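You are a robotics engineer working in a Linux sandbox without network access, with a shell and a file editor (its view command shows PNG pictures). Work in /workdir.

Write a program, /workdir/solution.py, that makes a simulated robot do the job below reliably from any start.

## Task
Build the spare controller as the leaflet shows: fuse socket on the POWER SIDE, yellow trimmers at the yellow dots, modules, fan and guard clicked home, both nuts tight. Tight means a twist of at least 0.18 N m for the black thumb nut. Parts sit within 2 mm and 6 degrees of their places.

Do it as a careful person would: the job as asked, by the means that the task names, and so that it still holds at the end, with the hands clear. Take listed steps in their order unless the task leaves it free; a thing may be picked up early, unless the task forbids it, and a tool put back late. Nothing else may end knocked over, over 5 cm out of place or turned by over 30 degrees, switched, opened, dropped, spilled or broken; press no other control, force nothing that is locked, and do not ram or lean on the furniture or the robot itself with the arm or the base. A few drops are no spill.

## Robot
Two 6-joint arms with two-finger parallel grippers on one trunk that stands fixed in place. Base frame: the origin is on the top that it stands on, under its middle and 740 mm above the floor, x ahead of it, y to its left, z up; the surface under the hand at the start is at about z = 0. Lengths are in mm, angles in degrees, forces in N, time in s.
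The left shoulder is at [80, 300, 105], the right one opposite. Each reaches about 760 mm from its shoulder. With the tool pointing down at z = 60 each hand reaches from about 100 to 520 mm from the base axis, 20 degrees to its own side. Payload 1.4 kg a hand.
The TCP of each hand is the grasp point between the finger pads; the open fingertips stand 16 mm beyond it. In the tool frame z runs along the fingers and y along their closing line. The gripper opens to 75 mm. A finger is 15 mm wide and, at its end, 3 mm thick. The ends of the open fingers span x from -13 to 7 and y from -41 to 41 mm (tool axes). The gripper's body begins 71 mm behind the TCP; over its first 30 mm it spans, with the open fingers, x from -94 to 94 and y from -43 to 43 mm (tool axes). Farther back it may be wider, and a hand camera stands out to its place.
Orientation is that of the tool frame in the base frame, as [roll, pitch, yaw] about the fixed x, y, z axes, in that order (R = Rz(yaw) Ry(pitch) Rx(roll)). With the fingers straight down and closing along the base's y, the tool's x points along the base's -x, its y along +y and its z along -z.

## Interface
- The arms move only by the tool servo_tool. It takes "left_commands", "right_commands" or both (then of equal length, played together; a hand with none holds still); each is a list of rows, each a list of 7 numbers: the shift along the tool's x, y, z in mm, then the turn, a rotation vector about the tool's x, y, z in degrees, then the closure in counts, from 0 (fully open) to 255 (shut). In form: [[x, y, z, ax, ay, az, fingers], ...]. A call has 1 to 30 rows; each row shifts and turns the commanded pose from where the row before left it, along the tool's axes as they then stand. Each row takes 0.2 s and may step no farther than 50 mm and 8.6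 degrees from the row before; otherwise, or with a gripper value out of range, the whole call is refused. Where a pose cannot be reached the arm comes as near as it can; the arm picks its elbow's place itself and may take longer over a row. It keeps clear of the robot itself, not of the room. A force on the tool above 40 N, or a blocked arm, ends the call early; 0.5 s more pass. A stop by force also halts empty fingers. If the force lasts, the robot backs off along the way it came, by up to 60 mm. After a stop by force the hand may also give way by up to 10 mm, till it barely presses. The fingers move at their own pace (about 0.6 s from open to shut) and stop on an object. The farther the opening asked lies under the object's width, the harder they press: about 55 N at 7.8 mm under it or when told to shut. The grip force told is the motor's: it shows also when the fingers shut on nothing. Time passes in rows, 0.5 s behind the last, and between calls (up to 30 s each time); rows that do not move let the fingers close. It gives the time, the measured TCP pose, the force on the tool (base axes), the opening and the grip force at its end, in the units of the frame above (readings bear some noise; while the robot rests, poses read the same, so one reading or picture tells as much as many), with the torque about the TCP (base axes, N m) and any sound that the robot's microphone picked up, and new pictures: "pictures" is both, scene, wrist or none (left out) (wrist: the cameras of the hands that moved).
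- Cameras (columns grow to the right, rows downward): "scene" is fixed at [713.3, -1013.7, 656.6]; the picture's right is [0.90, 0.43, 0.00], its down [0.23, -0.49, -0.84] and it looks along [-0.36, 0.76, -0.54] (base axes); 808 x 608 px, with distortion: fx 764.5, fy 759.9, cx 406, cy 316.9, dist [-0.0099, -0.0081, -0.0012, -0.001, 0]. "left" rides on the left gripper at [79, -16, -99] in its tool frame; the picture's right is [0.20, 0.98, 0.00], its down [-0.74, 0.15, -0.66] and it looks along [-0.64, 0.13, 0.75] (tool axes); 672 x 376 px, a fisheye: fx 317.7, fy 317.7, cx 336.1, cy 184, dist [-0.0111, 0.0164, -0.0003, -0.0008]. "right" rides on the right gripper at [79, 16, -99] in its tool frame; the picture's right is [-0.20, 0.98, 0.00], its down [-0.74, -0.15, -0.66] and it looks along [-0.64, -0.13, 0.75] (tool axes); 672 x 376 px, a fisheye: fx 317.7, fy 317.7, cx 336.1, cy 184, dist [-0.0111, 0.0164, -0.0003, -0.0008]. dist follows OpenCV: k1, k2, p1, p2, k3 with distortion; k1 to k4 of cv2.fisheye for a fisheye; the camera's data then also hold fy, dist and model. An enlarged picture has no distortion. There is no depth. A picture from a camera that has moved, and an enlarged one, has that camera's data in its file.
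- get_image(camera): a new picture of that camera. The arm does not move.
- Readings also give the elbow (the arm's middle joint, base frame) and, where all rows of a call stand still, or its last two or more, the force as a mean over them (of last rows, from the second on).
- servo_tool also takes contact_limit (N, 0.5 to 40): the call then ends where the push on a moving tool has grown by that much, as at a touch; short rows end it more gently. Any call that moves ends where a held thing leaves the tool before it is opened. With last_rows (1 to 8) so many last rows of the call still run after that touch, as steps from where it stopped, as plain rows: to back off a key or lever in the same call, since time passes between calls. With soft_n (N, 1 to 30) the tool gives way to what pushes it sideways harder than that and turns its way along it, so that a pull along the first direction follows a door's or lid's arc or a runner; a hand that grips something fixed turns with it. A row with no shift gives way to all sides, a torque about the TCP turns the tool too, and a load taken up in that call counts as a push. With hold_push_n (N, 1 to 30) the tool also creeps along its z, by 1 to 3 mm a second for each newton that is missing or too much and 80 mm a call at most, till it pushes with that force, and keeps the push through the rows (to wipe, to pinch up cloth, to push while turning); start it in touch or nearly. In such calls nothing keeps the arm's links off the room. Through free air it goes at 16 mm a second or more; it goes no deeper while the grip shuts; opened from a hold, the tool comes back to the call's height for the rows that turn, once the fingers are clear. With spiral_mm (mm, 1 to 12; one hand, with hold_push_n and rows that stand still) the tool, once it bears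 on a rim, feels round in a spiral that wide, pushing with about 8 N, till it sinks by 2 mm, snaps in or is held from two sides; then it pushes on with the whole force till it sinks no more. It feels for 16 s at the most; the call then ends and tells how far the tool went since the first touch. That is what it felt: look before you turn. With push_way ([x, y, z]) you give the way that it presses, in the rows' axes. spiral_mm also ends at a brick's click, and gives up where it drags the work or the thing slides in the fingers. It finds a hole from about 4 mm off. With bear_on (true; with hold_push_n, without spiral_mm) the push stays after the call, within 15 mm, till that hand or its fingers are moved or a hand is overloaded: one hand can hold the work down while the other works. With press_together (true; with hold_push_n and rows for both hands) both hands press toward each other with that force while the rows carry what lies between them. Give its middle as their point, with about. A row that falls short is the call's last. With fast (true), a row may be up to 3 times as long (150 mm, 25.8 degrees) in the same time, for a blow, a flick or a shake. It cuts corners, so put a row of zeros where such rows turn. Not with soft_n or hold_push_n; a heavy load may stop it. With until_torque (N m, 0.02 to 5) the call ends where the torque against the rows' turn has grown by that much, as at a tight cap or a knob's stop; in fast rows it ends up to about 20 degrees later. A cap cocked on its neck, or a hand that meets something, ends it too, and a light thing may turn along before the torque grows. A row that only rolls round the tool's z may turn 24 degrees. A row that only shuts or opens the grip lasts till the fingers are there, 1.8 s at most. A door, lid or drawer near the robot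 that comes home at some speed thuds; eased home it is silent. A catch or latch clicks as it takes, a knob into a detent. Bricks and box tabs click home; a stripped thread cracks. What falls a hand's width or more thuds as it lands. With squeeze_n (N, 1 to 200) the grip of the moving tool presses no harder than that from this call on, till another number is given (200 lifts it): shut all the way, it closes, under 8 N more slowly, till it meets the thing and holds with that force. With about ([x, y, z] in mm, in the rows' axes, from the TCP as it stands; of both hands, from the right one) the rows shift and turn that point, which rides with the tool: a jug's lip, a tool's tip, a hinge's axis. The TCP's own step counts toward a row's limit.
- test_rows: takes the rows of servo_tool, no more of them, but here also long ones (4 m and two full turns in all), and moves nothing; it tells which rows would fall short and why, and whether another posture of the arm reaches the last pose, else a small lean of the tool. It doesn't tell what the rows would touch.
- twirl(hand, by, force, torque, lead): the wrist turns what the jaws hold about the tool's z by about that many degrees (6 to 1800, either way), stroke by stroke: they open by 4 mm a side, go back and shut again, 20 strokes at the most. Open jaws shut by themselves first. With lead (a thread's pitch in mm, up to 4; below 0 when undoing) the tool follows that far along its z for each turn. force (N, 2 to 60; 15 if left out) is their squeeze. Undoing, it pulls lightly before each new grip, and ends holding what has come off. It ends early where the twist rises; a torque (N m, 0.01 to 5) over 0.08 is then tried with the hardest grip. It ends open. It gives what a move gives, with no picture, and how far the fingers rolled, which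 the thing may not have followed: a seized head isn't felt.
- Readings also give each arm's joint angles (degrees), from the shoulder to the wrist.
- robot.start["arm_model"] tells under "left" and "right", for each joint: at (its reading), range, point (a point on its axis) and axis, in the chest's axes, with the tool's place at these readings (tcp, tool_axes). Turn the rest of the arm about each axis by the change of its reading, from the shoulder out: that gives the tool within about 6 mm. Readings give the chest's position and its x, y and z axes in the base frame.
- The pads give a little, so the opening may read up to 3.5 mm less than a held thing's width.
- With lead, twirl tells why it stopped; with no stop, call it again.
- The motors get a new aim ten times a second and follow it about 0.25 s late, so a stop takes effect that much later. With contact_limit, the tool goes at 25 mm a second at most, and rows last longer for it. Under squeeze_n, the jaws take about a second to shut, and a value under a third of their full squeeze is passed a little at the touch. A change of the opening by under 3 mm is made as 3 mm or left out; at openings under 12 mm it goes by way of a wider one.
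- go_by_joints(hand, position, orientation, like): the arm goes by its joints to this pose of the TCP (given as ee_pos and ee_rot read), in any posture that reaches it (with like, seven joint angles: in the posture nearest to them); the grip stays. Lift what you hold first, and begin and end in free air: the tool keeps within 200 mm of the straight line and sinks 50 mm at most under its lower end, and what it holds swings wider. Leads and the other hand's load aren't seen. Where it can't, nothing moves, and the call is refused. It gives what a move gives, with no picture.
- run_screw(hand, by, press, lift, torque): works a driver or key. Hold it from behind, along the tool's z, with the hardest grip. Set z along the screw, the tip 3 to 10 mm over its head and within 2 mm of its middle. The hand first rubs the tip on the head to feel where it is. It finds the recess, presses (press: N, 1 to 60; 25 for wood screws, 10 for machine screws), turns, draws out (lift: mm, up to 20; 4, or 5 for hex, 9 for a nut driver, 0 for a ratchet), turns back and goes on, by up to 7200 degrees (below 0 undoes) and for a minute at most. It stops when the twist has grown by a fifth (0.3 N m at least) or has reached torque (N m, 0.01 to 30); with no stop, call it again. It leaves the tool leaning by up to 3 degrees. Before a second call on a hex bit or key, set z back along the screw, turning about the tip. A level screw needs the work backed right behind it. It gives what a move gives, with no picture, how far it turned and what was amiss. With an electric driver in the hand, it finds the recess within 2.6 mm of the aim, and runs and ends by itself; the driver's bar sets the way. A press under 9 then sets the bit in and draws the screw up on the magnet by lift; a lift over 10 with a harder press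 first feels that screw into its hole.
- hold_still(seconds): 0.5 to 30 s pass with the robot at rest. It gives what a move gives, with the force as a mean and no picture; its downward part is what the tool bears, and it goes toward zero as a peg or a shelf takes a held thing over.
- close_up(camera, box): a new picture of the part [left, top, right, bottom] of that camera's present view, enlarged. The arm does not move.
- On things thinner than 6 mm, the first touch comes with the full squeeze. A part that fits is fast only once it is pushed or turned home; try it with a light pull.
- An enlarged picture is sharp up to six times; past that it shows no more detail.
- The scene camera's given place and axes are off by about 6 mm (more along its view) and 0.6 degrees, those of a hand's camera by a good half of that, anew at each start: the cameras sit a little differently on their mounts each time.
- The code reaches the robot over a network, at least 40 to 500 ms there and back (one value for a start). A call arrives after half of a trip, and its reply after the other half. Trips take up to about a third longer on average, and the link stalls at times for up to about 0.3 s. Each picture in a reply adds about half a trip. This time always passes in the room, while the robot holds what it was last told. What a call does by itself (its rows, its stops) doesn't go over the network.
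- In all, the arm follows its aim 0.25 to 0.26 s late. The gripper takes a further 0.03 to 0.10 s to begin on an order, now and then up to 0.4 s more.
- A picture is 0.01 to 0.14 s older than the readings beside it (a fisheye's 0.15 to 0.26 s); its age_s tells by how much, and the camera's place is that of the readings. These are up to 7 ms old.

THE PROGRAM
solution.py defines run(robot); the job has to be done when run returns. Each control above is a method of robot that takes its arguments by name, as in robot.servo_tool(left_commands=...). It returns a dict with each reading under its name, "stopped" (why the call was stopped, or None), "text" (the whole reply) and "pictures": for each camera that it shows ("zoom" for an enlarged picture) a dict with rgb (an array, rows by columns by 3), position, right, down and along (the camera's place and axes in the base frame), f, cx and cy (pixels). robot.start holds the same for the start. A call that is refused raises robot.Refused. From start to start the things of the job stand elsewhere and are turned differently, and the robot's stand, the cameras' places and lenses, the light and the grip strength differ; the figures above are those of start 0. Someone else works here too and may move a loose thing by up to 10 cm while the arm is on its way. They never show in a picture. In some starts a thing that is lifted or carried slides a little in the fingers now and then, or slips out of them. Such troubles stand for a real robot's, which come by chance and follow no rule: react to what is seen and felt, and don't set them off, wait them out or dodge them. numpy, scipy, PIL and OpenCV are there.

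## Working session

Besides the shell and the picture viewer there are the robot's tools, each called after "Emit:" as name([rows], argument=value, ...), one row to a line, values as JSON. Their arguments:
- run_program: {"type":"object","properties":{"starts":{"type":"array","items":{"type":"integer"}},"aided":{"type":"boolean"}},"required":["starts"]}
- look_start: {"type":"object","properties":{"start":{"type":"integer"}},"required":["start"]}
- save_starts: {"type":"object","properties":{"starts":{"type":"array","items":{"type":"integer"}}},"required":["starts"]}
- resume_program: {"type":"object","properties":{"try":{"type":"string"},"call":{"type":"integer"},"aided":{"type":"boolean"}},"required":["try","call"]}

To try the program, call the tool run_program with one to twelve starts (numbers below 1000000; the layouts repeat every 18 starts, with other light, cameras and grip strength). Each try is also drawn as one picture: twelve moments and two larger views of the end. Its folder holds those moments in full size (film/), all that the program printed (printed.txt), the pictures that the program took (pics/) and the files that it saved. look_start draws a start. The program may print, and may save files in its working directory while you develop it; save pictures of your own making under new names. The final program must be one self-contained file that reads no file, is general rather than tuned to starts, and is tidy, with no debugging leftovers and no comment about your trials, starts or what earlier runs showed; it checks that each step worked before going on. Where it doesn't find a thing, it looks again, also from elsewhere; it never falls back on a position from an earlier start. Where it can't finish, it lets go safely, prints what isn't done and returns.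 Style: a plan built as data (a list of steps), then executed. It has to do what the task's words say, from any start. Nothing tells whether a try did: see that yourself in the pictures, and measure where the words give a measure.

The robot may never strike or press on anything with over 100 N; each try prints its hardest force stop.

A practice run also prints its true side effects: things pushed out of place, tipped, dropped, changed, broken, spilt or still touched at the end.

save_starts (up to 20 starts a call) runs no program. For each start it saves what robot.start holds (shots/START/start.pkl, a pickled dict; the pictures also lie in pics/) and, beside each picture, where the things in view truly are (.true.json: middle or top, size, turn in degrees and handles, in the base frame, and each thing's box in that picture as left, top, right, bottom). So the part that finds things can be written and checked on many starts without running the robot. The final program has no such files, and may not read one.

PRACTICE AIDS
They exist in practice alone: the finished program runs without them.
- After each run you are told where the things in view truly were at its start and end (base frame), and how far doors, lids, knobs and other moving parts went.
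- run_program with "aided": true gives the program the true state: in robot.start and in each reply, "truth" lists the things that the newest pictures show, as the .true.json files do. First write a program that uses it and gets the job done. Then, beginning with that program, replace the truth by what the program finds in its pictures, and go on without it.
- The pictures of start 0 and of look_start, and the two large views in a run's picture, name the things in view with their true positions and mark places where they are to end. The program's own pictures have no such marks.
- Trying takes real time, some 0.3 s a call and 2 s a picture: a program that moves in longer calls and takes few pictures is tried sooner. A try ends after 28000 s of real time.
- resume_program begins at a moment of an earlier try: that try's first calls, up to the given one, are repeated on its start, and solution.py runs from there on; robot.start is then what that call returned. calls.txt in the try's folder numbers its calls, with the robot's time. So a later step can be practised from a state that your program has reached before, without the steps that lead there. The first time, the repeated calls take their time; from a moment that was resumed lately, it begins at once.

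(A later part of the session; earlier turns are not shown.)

```bash
cd /workdir && grep "WEDGED\|PUSHED\|OFFERED\|heard" runs/066_*/log.txt | cut -c1-220 | head -120
```

```text
runs/066_start10/log.txt:158 WEDGED  [ 0.49  0.75  2.52  0.2  -0.   -0.16 -2.1  -0.8  11.2 ]
runs/066_start10/log.txt:159 PUSHED  [-0.22  0.36  0.58 -0.09  0.52 -0.36 18.    0.   -2.5   1.4  18.7 ]
runs/066_start10/log.txt:160 PUSHED  [-0.4  0.4 -1.1 -0.1  0.5 -0.4 24.   0.  -2.8  1.4 24. ]
runs/066_start10/log.txt:161 PUSHED  [-0.4  0.4 -0.9 -0.3  0.3 -0.5 20.   5.  -3.7  0.6 20.5]
runs/066_start10/log.txt:162 PUSHED  [-0.15  0.57 -0.76 -0.3   0.33 -0.36 20.    8.   -2.4   0.1  19.6 ]
runs/066_start10/log.txt:163 PUSHED  [-0.7  1.2 -2.9 -0.3  0.5 -0.9 26.  11.  -3.9  1.4 25.3]
runs/066_start10/log.txt:163 OFFERED fuse  False
runs/066_start10/log.txt:178    >  servo_tool heard: snap
runs/066_start12/log.txt:153 WEDGED  [ 0.68 -1.03  3.38 -0.04 -0.19 -0.42 -1.6   0.4  10.5 ]
runs/066_start12/log.txt:154 PUSHED  [ 0.7  -0.91  1.53 -0.24 -0.09 -0.33 18.    0.   -1.2   1.1  18.1 ]
runs/066_start12/log.txt:155    >  servo_tool heard: snap
runs/066_start12/log.txt:155 PUSHED  [ 0.5 -1.2 -1.9 -0.5  0.  -0.3 24.   0.  -2.2  2.6 25. ]
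runs/066_start12/log.txt:155 OFFERED fuse  True
runs/066_start17/log.txt:193 WEDGED  [-0.26 -0.77  4.25 -0.37 -0.08 -0.25 -0.5  -1.5   8.9 ]
runs/066_start17/log.txt:194    >  servo_tool heard: snap
runs/066_start17/log.txt:194 PUSHED  [ 0.56 -1.07  0.52 -0.76 -0.48 -0.25 18.    0.    0.9  -1.8  17.3 ]
runs/066_start17/log.txt:194 OFFERED fuse  True
runs/066_start21/log.txt:178 WEDGED  [ 0.73 -0.82  2.96  0.    0.11  0.01 -2.3  -0.7   9.8 ]
runs/066_start21/log.txt:179    >  servo_tool heard: snap
runs/066_start21/log.txt:179 PUSHED  [ 0.97 -0.55 -0.36  0.01  0.11  0.01 18.    0.   -2.    2.9  18.6 ]
runs/066_start21/log.txt:179 OFFERED fuse  True
runs/066_start24/log.txt:171 WEDGED  [ 1.3  -0.57  3.58 -0.18 -0.09 -0.06 -2.2  -1.5   5.8 ]
runs/066_start24/log.txt:172    >  servo_tool heard: snap
runs/066_start24/log.txt:172 PUSHED  [ 1.44 -0.29 -1.11 -0.17  0.01 -0.06 18.    0.    0.    1.2  16.7 ]
runs/066_start24/log.txt:172 OFFERED fuse  True
runs/066_start3/log.txt:173 WEDGED  [ 1.35 -0.38  4.01 -0.22 -0.37 -0.01 -0.5  -0.4   9.2 ]
runs/066_start3/log.txt:174 PUSHED  [ 1.06 -1.06  0.03 -0.61 -0.37 -0.11 18.    0.   -0.6   1.4  17.4 ]
runs/066_start3/log.txt:175 PUSHED  [ 1.  -1.1 -0.1 -1.1 -0.8 -0.1 24.   0.  -1.7  1.6 23. ]
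runs/066_start3/log.txt:176 PUSHED  [ 0.9 -1.2  0.  -1.5 -0.7 -0.1 20.   5.  -1.8 -0.1 20.7]
runs/066_start3/log.txt:177 PUSHED  [ 1.2 -0.9  0.  -1.3 -1.  -0.2 20.   8.  -2.4 -0.5 21.5]
runs/066_start3/log.txt:178 PUSHED  [ 0.3  0.  -2.5 -1.6 -1.  -0.3 26.  11.  -2.9  1.  27.3]
runs/066_start3/log.txt:178 OFFERED fuse  False
runs/066_start3/log.txt:191    >  servo_tool heard: snap
runs/066_start30/log.txt:215 WEDGED  [ 0.18 -0.51  0.76  0.46  0.34  0.   -2.3   0.6   9.3 ]
runs/066_start30/log.txt:216    >  servo_tool heard: snap
runs/066_start30/log.txt:216 PUSHED  [ 0.31 -0.57 -0.81  0.36  0.33 -0.   18.    0.   -1.4   2.3  18.5 ]
runs/066_start30/log.txt:216 OFFERED fuse  True
runs/066_start4/log.txt:150 WEDGED  [ 0.42 -0.16  2.6  -0.04 -0.04 -0.03 -1.3   0.8   7.4 ]
runs/066_start4/log.txt:151    >  servo_tool heard: snap
runs/066_start4/log.txt:151 PUSHED  [ 0.64 -0.25 -1.3  -0.25  0.06 -0.12 18.    0.   -0.2   1.2  17.3 ]
runs/066_start4/log.txt:151 OFFERED fuse  True
runs/066_start42/log.txt:167 WEDGED  [ 0.09  0.2   3.64  0.05 -0.14  0.09 -0.8  -0.6   5.7 ]
runs/066_start42/log.txt:168 PUSHED  [ 0.11  0.54  0.34 -0.06 -0.24  0.09 18.    0.    0.1   1.   15.9 ]
runs/066_start42/log.txt:169    >  servo_tool heard: snap
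runs/066_start42/log.txt:169 PUSHED  [-0.   0.3 -3.5 -0.7 -0.6  0.2 24.   0.  -1.3  1.2 22.3]
runs/066_start42/log.txt:169 OFFERED fuse  True
runs/066_start6/log.txt:215 WEDGED  [-1.18 -0.79  0.03  0.05  1.42  0.77 -2.7  -2.   12.1 ]
runs/066_start6/log.txt:216    >  servo_tool heard: snap
runs/066_start6/log.txt:216 PUSHED  [-1.13 -0.69 -1.97  0.05  1.52  0.77 18.    0.   -2.2  -0.6  17.  ]
runs/066_start6/log.txt:216 OFFERED fuse  True
runs/066_start6/log.txt:264 WEDGED  [-0.84  0.31 -0.28  0.13  0.2   0.02 -1.8  -1.4   3.1 ]
runs/066_start6/log.txt:264 OFFERED driver  False
runs/066_start6/log.txt:288    >  servo_tool heard: snap
```

Emit:
run_program(starts=[156,157,163,166,169,178,183,186,191,203])

```text
start 156: the program ran to its end; ended at 2625 s after 1148 calls; force stops 0; side effects: none; picture: runs/067_start156/film.png
truly, at the start (base frame, mm): circuit board middle [252.0, 606.0, 18.0], turned 7.0 degrees; blue hood middle [499.0, 682.0, 23.0], turned -29.0 degrees; motor driver middle [195.0, 345.0, 8.0], turned 52.0 degrees; motor driver middle [302.0, 310.0, 12.0], turned 105.0 degrees; motor driver middle [96.0, 64.0, 8.0], turned -122.0 degrees; motor driver middle [353.0, 446.0, 8.0], turned 108.0 degrees; motor driver middle [173.0, 418.0, 8.0], turned -108.0 degrees; red fuse middle [194.0, 82.0, 4.0], turned -74.0 degrees; terminal block middle [254.0, -35.0, 7.0], turned 125.0 degrees; radio module middle [143.0, 148.0, 8.0], turned -89.0 degrees; black fan middle [449.0, 199.0, 10.0], turned -21.0 degrees; white fan guard middle [431.0, 65.0, 5.0], turned -15.0 degrees; black thumb nut middle [452.0, 499.0, 8.0], turned -2.0 degrees; black thumb nut middle [409.0, 302.0, 8.0], turned 114.0 degrees; o-shaped letter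 middle [430.0, -235.0, 9.0], turned -70.0 degrees; e-shaped letter middle [345.0, -235.0, 9.0], turned -115.0 degrees
truly, at the end (base frame, mm): circuit board middle [295.0, 349.0, 20.0], turned -90.0 degrees; blue hood middle [294.0, 351.0, 39.0], turned -90.0 degrees; motor driver middle [322.0, 349.0, 24.0], turned -90.0 degrees; motor driver middle [322.0, 401.0, 24.0], turned -90.0 degrees; black fan middle [294.0, 351.0, 61.0], turned -180.0 degrees; white fan guard middle [294.0, 351.0, 69.0], turned -180.0 degrees; black thumb nut middle [295.0, 418.0, 58.0], turned -172.0 degrees; black thumb nut middle [295.0, 282.0, 59.0], turned -66.0 degrees
The controller is built.

start 157: the program ran to its end; ended at 2191 s after 1090 calls; force stops 1, the hardest at 40 N; side effects: none; picture: runs/067_start157/film.png
truly, at the start (base frame, mm): circuit board middle [163.0, -128.0, 10.0], turned -23.0 degrees; blue hood middle [286.0, 74.0, 23.0], turned 123.0 degrees; motor driver middle [262.0, -328.0, 8.0], turned 152.0 degrees; motor driver middle [462.0, -86.0, 8.0], turned -32.0 degrees; motor driver middle [408.0, -359.0, 8.0], turned -81.0 degrees; motor driver middle [397.0, -99.0, 8.0], turned 125.0 degrees; motor driver middle [290.0, -276.0, 8.0], turned 135.0 degrees; red fuse middle [488.0, -328.0, 19.0], turned -45.0 degrees; terminal block middle [493.0, -426.0, 7.0], turned 164.0 degrees; radio module middle [724.0, -370.0, 8.0], turned -13.0 degrees; black fan middle [590.0, -177.0, 10.0], turned -115.0 degrees; white fan guard middle [650.0, -296.0, 5.0], turned -22.0 degrees; black thumb nut middle [425.0, 36.0, 8.0], turned 66.0 degrees; black thumb nut middle [498.0, -166.0, 8.0], turned -4.0 degrees; leaflet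 middle [581.0, 73.0, 133.0], turned -45.0 degrees; l-shaped letter middle [718.0, -562.0, 9.0], turned 125.0 degrees
truly, at the end (base frame, mm): circuit board middle [385.0, -181.0, 20.0], turned -45.0 degrees; blue hood middle [384.0, -181.0, 38.0], turned 135.0 degrees; motor driver middle [386.0, -144.0, 24.0], turned -45.0 degrees; motor driver middle [423.0, -180.0, 24.0], turned -45.0 degrees; motor driver middle [368.0, -125.0, 24.0], turned -45.0 degrees; radio module middle [395.0, -237.0, 22.0], turned 134.0 degrees; black fan middle [384.0, -181.0, 61.0], turned 135.0 degrees; white fan guard middle [384.0, -181.0, 69.0], turned 135.0 degrees; black thumb nut middle [337.0, -132.0, 58.0], turned -133.0 degrees; black thumb nut middle [433.0, -228.0, 58.0], turned 147.0 degrees
radio: the radio is not where it was
The controller is built.

start 163: the program ran to its end; ended at 2354 s after 1107 calls; force stops 0; side effects: none; picture: runs/067_start163/film.png
truly, at the start (base frame, mm): circuit board middle [121.0, 44.0, 16.0], turned 129.0 degrees; blue hood middle [340.0, 220.0, 23.0], turned 20.0 degrees; motor driver middle [229.0, -155.0, 8.0], turned -111.0 degrees; motor driver middle [701.0, -306.0, 8.0], turned -30.0 degrees; motor driver middle [691.0, -411.0, 8.0], turned -97.0 degrees; motor driver middle [438.0, -394.0, 8.0], turned 47.0 degrees; motor driver middle [379.0, -267.0, 8.0], turned -31.0 degrees; red fuse middle [522.0, -237.0, 4.0], turned -82.0 degrees; terminal block middle [357.0, -172.0, 11.0], turned -19.0 degrees; radio module middle [591.0, -540.0, 8.0], turned 141.0 degrees; black fan middle [622.0, -205.0, 10.0], turned 105.0 degrees; white fan guard middle [762.0, -269.0, 5.0], turned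 64.0 degrees; black thumb nut middle [451.0, -105.0, 8.0], turned 85.0 degrees; black thumb nut middle [468.0, -41.0, 8.0], turned -59.0 degrees; leaflet middle [611.0, 45.0, 133.0], turned -45.0 degrees; l-shaped letter middle [718.0, -562.0, 9.0], turned 125.0 degrees
truly, at the end (base frame, mm): circuit board middle [385.0, -179.0, 20.0], turned -45.0 degrees; blue hood middle [385.0, -180.0, 38.0], turned -45.0 degrees; motor driver middle [423.0, -179.0, 24.0], turned -45.0 degrees; motor driver middle [441.0, -197.0, 24.0], turned -46.0 degrees; red fuse middle [329.0, -170.0, 23.0], turned 134.0 degrees; terminal block middle [360.0, -204.0, 23.0], turned -45.0 degrees; black fan middle [385.0, -180.0, 61.0], turned 135.0 degrees; white fan guard middle [385.0, -180.0, 69.0], turned 45.0 degrees; black thumb nut middle [433.0, -228.0, 58.0], turned -144.0 degrees; black thumb nut middle [337.0, -132.0, 58.0], turned 40.0 degrees; leaflet middle [-192.0, 558.0, 133.0], turned -45.0 degrees; stepper motor middle [-123.0, 228.0, 36.0], turned 55.0 degrees
driver 4: the driver is not where it was
The controller is built.

start 166: the program ran to its end; ended at 2114 s after 1048 calls; force stops 0; side effects: none; picture: runs/067_start166/film.png
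truly, at the start (base frame, mm): circuit board middle [188.0, 641.0, 17.0], turned -11.0 degrees; blue hood middle [478.0, 805.0, 23.0], turned -124.0 degrees; motor driver middle [468.0, 49.0, 8.0], turned 97.0 degrees; motor driver middle [395.0, 161.0, 8.0], turned 31.0 degrees; motor driver middle [459.0, 431.0, 8.0], turned 134.0 degrees; motor driver middle [451.0, 149.0, 8.0], turned -44.0 degrees; motor driver middle [266.0, 443.0, 14.0], turned -23.0 degrees; red fuse middle [177.0, 248.0, 4.0], turned 36.0 degrees; terminal block middle [406.0, 415.0, 7.0], turned 132.0 degrees; black fan middle [381.0, 252.0, 10.0], turned 121.0 degrees; white fan guard middle [489.0, 165.0, 5.0], turned -79.0 degrees; black thumb nut middle [342.0, 636.0, 8.0], turned 79.0 degrees; black thumb nut middle [448.0, 310.0, 8.0], turned -173.0 degrees; routed sign board middle [295.0, -400.0, 9.0], turned -90.0 degrees; o-shaped letter middle [430.0, -135.0, 9.0], turned -70.0 degrees; e-shaped letter middle [345.0, -135.0, 9.0], turned -115.0 degrees
truly, at the end (base frame, mm): circuit board middle [295.0, 450.0, 20.0], turned -89.0 degrees; blue hood middle [294.0, 449.0, 38.0], turned -90.0 degrees; motor driver middle [322.0, 398.0, 24.0], turned -89.0 degrees; motor driver middle [322.0, 450.0, 24.0], turned -89.0 degrees; motor driver middle [322.0, 476.0, 24.0], turned -89.0 degrees; motor driver middle [322.0, 424.0, 24.0], turned -89.0 degrees; motor driver middle [321.0, 502.0, 24.0], turned -89.0 degrees; terminal block middle [260.0, 450.0, 23.0], turned 91.0 degrees; black fan middle [294.0, 449.0, 61.0], turned 180.0 degrees; white fan guard middle [294.0, 449.0, 69.0], turned 0.0 degrees; black thumb nut middle [295.0, 518.0, 58.0], turned 132.0 degrees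; black thumb nut middle [295.0, 382.0, 58.0], turned -131.0 degrees
driver 2: the fingers missed the driver
The controller is built.

start 169: the program ran to its end; ended at 2472 s after 1160 calls; force stops 0; side effects: none; picture: runs/067_start169/film.png
truly, at the start (base frame, mm): circuit board middle [232.0, -125.0, 17.0], turned 49.0 degrees; blue hood middle [255.0, 108.0, 23.0], turned -36.0 degrees; motor driver middle [416.0, -381.0, 8.0], turned -131.0 degrees; motor driver middle [357.0, -47.0, 8.0], turned 162.0 degrees; motor driver middle [586.0, -513.0, 8.0], turned 84.0 degrees; motor driver middle [301.0, -241.0, 8.0], turned 32.0 degrees; motor driver middle [437.0, -274.0, 8.0], turned 153.0 degrees; red fuse middle [321.0, -370.0, 4.0], turned -21.0 degrees; terminal block middle [529.0, -529.0, 7.0], turned -142.0 degrees; radio module middle [632.0, -188.0, 8.0], turned -122.0 degrees; black fan middle [717.0, -217.0, 10.0], turned -34.0 degrees; white fan guard middle [719.0, -406.0, 5.0], turned -142.0 degrees; black thumb nut middle [427.0, 28.0, 8.0], turned 82.0 degrees; black thumb nut middle [548.0, -252.0, 8.0], turned 169.0 degrees; leaflet middle [611.0, 45.0, 133.0], turned -45.0 degrees; l-shaped letter middle [718.0, -562.0, 9.0], turned 125.0 degrees
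truly, at the end (base frame, mm): circuit board middle [385.0, -180.0, 20.0], turned -45.0 degrees; blue hood middle [384.0, -180.0, 38.0], turned 135.0 degrees; motor driver middle [367.0, -124.0, 24.0], turned -45.0 degrees; radio module middle [394.0, -236.0, 22.0], turned -46.0 degrees; black fan middle [384.0, -180.0, 61.0], turned 45.0 degrees; white fan guard middle [384.0, -180.0, 69.0], turned -45.0 degrees; black thumb nut middle [337.0, -132.0, 58.0], turned 108.0 degrees; black thumb nut middle [433.0, -228.0, 58.0], turned 125.0 degrees; leaflet middle [-192.0, 558.0, 133.0], turned -45.0 degrees; blue motor plate middle [-211.0, 298.0, 6.0], turned -49.0 degrees; stepper motor middle [-123.0, 228.0, 36.0], turned 55.0 degrees
board: the board has slipped
driver 1: the right arm was stopped: stopped in row 6 (right hand): the held thing left the tool; the commanded pose is now the measured one
driver 2: the right arm was stopped: stopped in row 9 (right hand): the held thing left the tool; the commanded pose is now the measured one
The controller is built.

start 178: the program ran to its end; ended at 2299 s after 1149 calls; force stops 0; side effects: none; picture: runs/067_start178/film.png
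truly, at the start (base frame, mm): circuit board middle [124.0, -101.0, 15.0], turned 154.0 degrees; blue hood middle [264.0, 109.0, 23.0], turned -53.0 degrees; motor driver middle [702.0, -310.0, 8.0], turned 20.0 degrees; motor driver middle [449.0, -88.0, 8.0], turned -73.0 degrees; motor driver middle [398.0, -245.0, 14.0], turned 114.0 degrees; motor driver middle [496.0, -485.0, 8.0], turned -99.0 degrees; motor driver middle [378.0, -359.0, 8.0], turned 102.0 degrees; red fuse middle [529.0, -194.0, 4.0], turned 109.0 degrees; terminal block middle [587.0, -174.0, 7.0], turned 27.0 degrees; radio module middle [430.0, -426.0, 8.0], turned -116.0 degrees; black fan middle [651.0, -252.0, 10.0], turned 22.0 degrees; white fan guard middle [759.0, -276.0, 5.0], turned -57.0 degrees; black thumb nut middle [375.0, -14.0, 8.0], turned 27.0 degrees; black thumb nut middle [504.0, -142.0, 8.0], turned 101.0 degrees; leaflet middle [606.0, 34.0, 133.0], turned -47.0 degrees; l-shaped letter middle [718.0, -562.0, 9.0], turned 125.0 degrees
truly, at the end (base frame, mm): circuit board middle [385.0, -180.0, 20.0], turned -45.0 degrees; blue hood middle [384.0, -181.0, 38.0], turned -45.0 degrees; motor driver middle [422.0, -179.0, 24.0], turned -45.0 degrees; motor driver middle [367.0, -124.0, 24.0], turned -45.0 degrees; red fuse middle [329.0, -171.0, 23.0], turned 135.0 degrees; terminal block middle [360.0, -204.0, 23.0], turned 135.0 degrees; black fan middle [384.0, -181.0, 61.0], turned 45.0 degrees; white fan guard middle [384.0, -181.0, 69.0], turned -45.0 degrees; black thumb nut middle [337.0, -132.0, 58.0], turned -140.0 degrees; black thumb nut middle [433.0, -228.0, 58.0], turned -116.0 degrees; leaflet middle [-192.0, 558.0, 133.0], turned -45.0 degrees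; stepper motor middle [-123.0, 228.0, 36.0], turned 55.0 degrees
board: the board is not where it was
The controller is built.

start 183: the program ran to its end; ended at 2307 s after 1114 calls; force stops 1, the hardest at 40 N; side effects: none; picture: runs/067_start183/film.png
truly, at the start (base frame, mm): circuit board middle [105.0, 568.0, 10.0], turned -6.0 degrees; blue hood middle [404.0, 720.0, 23.0], turned -71.0 degrees; motor driver middle [164.0, 317.0, 8.0], turned 135.0 degrees; motor driver middle [445.0, 112.0, 8.0], turned -136.0 degrees; motor driver middle [479.0, 258.0, 8.0], turned -130.0 degrees; motor driver middle [137.0, 254.0, 8.0], turned 169.0 degrees; motor driver middle [165.0, 52.0, 8.0], turned -112.0 degrees; red fuse middle [134.0, 428.0, 4.0], turned 90.0 degrees; terminal block middle [309.0, 381.0, 16.0], turned 76.0 degrees; radio module middle [182.0, 239.0, 8.0], turned -28.0 degrees; black fan middle [432.0, 337.0, 10.0], turned 70.0 degrees; white fan guard middle [389.0, 193.0, 5.0], turned 84.0 degrees; black thumb nut middle [433.0, 526.0, 8.0], turned -2.0 degrees; black thumb nut middle [429.0, 469.0, 8.0], turned 171.0 degrees; routed sign board middle [295.0, -400.0, 9.0], turned -90.0 degrees; o-shaped letter middle [430.0, -135.0, 9.0], turned -70.0 degrees
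truly, at the end (base frame, mm): blue hood middle [294.0, 449.0, 38.0], turned -90.0 degrees; motor driver middle [322.0, 423.0, 24.0], turned -90.0 degrees; motor driver middle [321.0, 475.0, 24.0], turned -90.0 degrees; motor driver middle [322.0, 449.0, 24.0], turned -90.0 degrees; terminal block middle [260.0, 449.0, 23.0], turned 91.0 degrees; black fan middle [294.0, 449.0, 61.0], turned 90.0 degrees; white fan guard middle [294.0, 449.0, 69.0], turned -180.0 degrees; black thumb nut middle [295.0, 518.0, 58.0], turned -178.0 degrees; black thumb nut middle [295.0, 382.0, 58.0], turned -28.0 degrees
driver 3: the left arm was stopped: stopped in row 6 (left hand): the held thing left the tool; the commanded pose is now the measured one
The controller is built.

start 186: the program ran to its end; ended at 2087 s after 1086 calls; force stops 0; side effects: none; picture: runs/067_start186/film.png
truly, at the start (base frame, mm): circuit board middle [159.0, 655.0, 10.0], turned -82.0 degrees; blue hood middle [414.0, 862.0, 23.0], turned 74.0 degrees; motor driver middle [419.0, 338.0, 8.0], turned 144.0 degrees; motor driver middle [378.0, 264.0, 8.0], turned -99.0 degrees; motor driver middle [383.0, 555.0, 8.0], turned -51.0 degrees; motor driver middle [280.0, 500.0, 12.0], turned 84.0 degrees; motor driver middle [373.0, 139.0, 8.0], turned -50.0 degrees; red fuse middle [104.0, 430.0, 4.0], turned 59.0 degrees; terminal block middle [465.0, 621.0, 7.0], turned -151.0 degrees; radio module middle [205.0, 180.0, 8.0], turned 169.0 degrees; black fan middle [376.0, 419.0, 10.0], turned -69.0 degrees; white fan guard middle [478.0, 200.0, 5.0], turned 88.0 degrees; black thumb nut middle [389.0, 613.0, 8.0], turned 41.0 degrees; black thumb nut middle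 [474.0, 510.0, 8.0], turned 98.0 degrees; routed sign board middle [295.0, -300.0, 9.0], turned -90.0 degrees; leaflet middle [599.0, -300.0, 133.0], turned -90.0 degrees
truly, at the end (base frame, mm): circuit board middle [295.0, 551.0, 20.0], turned -90.0 degrees; blue hood middle [296.0, 549.0, 38.0], turned 90.0 degrees; motor driver middle [321.0, 577.0, 24.0], turned -89.0 degrees; motor driver middle [322.0, 551.0, 24.0], turned -90.0 degrees; motor driver middle [321.0, 603.0, 24.0], turned -90.0 degrees; motor driver middle [322.0, 525.0, 24.0], turned -90.0 degrees; motor driver middle [322.0, 499.0, 24.0], turned -90.0 degrees; red fuse middle [261.0, 596.0, 24.0], turned -89.0 degrees; terminal block middle [260.0, 550.0, 23.0], turned 90.0 degrees; black fan middle [296.0, 549.0, 61.0], turned 0.0 degrees; white fan guard middle [296.0, 549.0, 69.0], turned 0.0 degrees; black thumb nut middle [295.0, 482.0, 58.0], turned 111.0 degrees; black thumb nut middle [295.0, 618.0, 58.0], turned -89.0 degrees
driver 2: the left arm was stopped: stopped in row 21 (left hand): the held thing left the tool; the commanded pose is now the measured one
The controller is built.

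start 191: the program ran to its end; ended at 2107 s after 997 calls; force stops 0; side effects: none; picture: runs/067_start191/film.png
truly, at the start (base frame, mm): circuit board middle [138.0, 111.0, 10.0], turned 88.0 degrees; blue hood middle [385.0, 349.0, 23.0], turned -83.0 degrees; motor driver middle [463.0, -218.0, 8.0], turned -82.0 degrees; motor driver middle [234.0, -72.0, 8.0], turned 163.0 degrees; motor driver middle [149.0, -6.0, 8.0], turned -174.0 degrees; motor driver middle [460.0, -285.0, 8.0], turned 175.0 degrees; motor driver middle [103.0, -56.0, 8.0], turned -154.0 degrees; red fuse middle [361.0, -64.0, 4.0], turned 137.0 degrees; terminal block middle [475.0, -39.0, 7.0], turned -132.0 degrees; radio module middle [155.0, -110.0, 8.0], turned 161.0 degrees; black fan middle [436.0, -109.0, 10.0], turned 170.0 degrees; white fan guard middle [382.0, -337.0, 5.0], turned 111.0 degrees; black thumb nut middle [418.0, 102.0, 8.0], turned -90.0 degrees; black thumb nut middle [451.0, 23.0, 8.0], turned 155.0 degrees; t-shaped letter middle [345.0, -455.0, 9.0], turned 175.0 degrees; l-shaped letter middle [260.0, -455.0, 9.0], turned 80.0 degrees
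truly, at the end (base frame, mm): blue hood middle [294.0, 51.0, 38.0], turned 90.0 degrees; red fuse middle [262.0, 96.0, 23.0], turned -89.0 degrees; terminal block middle [261.0, 50.0, 23.0], turned -91.0 degrees; black fan middle [294.0, 51.0, 61.0], turned -90.0 degrees; white fan guard middle [294.0, 51.0, 69.0], turned -180.0 degrees; black thumb nut middle [295.0, 118.0, 58.0], turned 180.0 degrees; black thumb nut middle [295.0, -18.0, 58.0], turned -92.0 degrees; orange cable clip middle [65.0, 695.0, 13.0], turned -90.0 degrees
The controller is built.

start 203: the program ran to its end; ended at 2307 s after 1153 calls; force stops 0; side effects: none; picture: runs/067_start203/film.png
truly, at the start (base frame, mm): circuit board middle [264.0, 391.0, 16.0], turned 106.0 degrees; blue hood middle [475.0, 376.0, 23.0], turned 6.0 degrees; motor driver middle [126.0, -244.0, 8.0], turned -168.0 degrees; motor driver middle [192.0, 124.0, 8.0], turned -67.0 degrees; motor driver middle [574.0, -273.0, 8.0], turned -57.0 degrees; motor driver middle [145.0, -20.0, 8.0], turned -90.0 degrees; motor driver middle [570.0, -200.0, 8.0], turned -74.0 degrees; red fuse middle [204.0, -108.0, 4.0], turned 108.0 degrees; terminal block middle [309.0, -318.0, 7.0], turned -177.0 degrees; radio module middle [153.0, -183.0, 8.0], turned -106.0 degrees; black fan middle [453.0, -76.0, 10.0], turned -30.0 degrees; white fan guard middle [402.0, -179.0, 5.0], turned 89.0 degrees; black thumb nut middle [395.0, 165.0, 8.0], turned 166.0 degrees; black thumb nut middle [392.0, 74.0, 8.0], turned -78.0 degrees; t-shaped letter middle [345.0, -455.0, 9.0], turned 175.0 degrees; l-shaped letter middle [260.0, -455.0, 9.0], turned 80.0 degrees
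truly, at the end (base frame, mm): circuit board middle [295.0, 50.0, 20.0], turned -90.0 degrees; blue hood middle [294.0, 51.0, 38.0], turned -90.0 degrees; terminal block middle [260.0, 50.0, 23.0], turned 90.0 degrees; black fan middle [294.0, 51.0, 61.0], turned 90.0 degrees; white fan guard middle [294.0, 51.0, 69.0], turned -180.0 degrees; black thumb nut middle [295.0, -18.0, 58.0], turned -88.0 degrees; black thumb nut middle [295.0, 118.0, 58.0], turned -169.0 degrees; orange cable clip middle [65.0, 695.0, 13.0], turned -90.0 degrees
The controller is built.
```

```bash
cd /workdir; ls runs/067_start157 runs/067_start157/film; cat runs/067_start157/printed.txt; for s in 156 157 163 166 169 178 183 186 191 203; do echo == $s; grep -c . runs/067_start$s/calls.txt; grep -i "snap\|click\|crack\|thud" runs/067_start$s/calls.txt | wc -l; done; tail -12 runs/067_start157/calls.txt | cut -c1-300
```

```text
runs/067_start157:
calls.txt
film
film.png
pics
printed.txt
solution.py

runs/067_start157/film:
00_0s.png
01_42s.png
02_139s.png
03_218s.png
04_357s.png
05_498s.png
06_772s.png
07_1076s.png
08_1330s.png
09_1554s.png
10_1912s.png
11_2191s.png
radio: the radio is not where it was
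The controller is built.
== 156
1148
0
== 157
1090
0
== 163
1107
0
== 166
1048
0
== 169
1160
0
== 178
1149
0
== 183
1114
0
== 186
1086
0
== 191
997
0
== 203
1153
0
1079 2167.3 s servo_tool
1080 2168.2 s go_by_joints
1081 2169.2 s servo_tool
1082 2170.8 s servo_tool
1083 2170.9 s close_up
1084 2175.6 s close_up
1085 2179.3 s servo_tool
1086 2180.3 s servo_tool
1087 2181.1 s go_by_joints
1088 2182.9 s servo_tool
1089 2189.6 s servo_tool
1090 2191.2 s servo_tool
```

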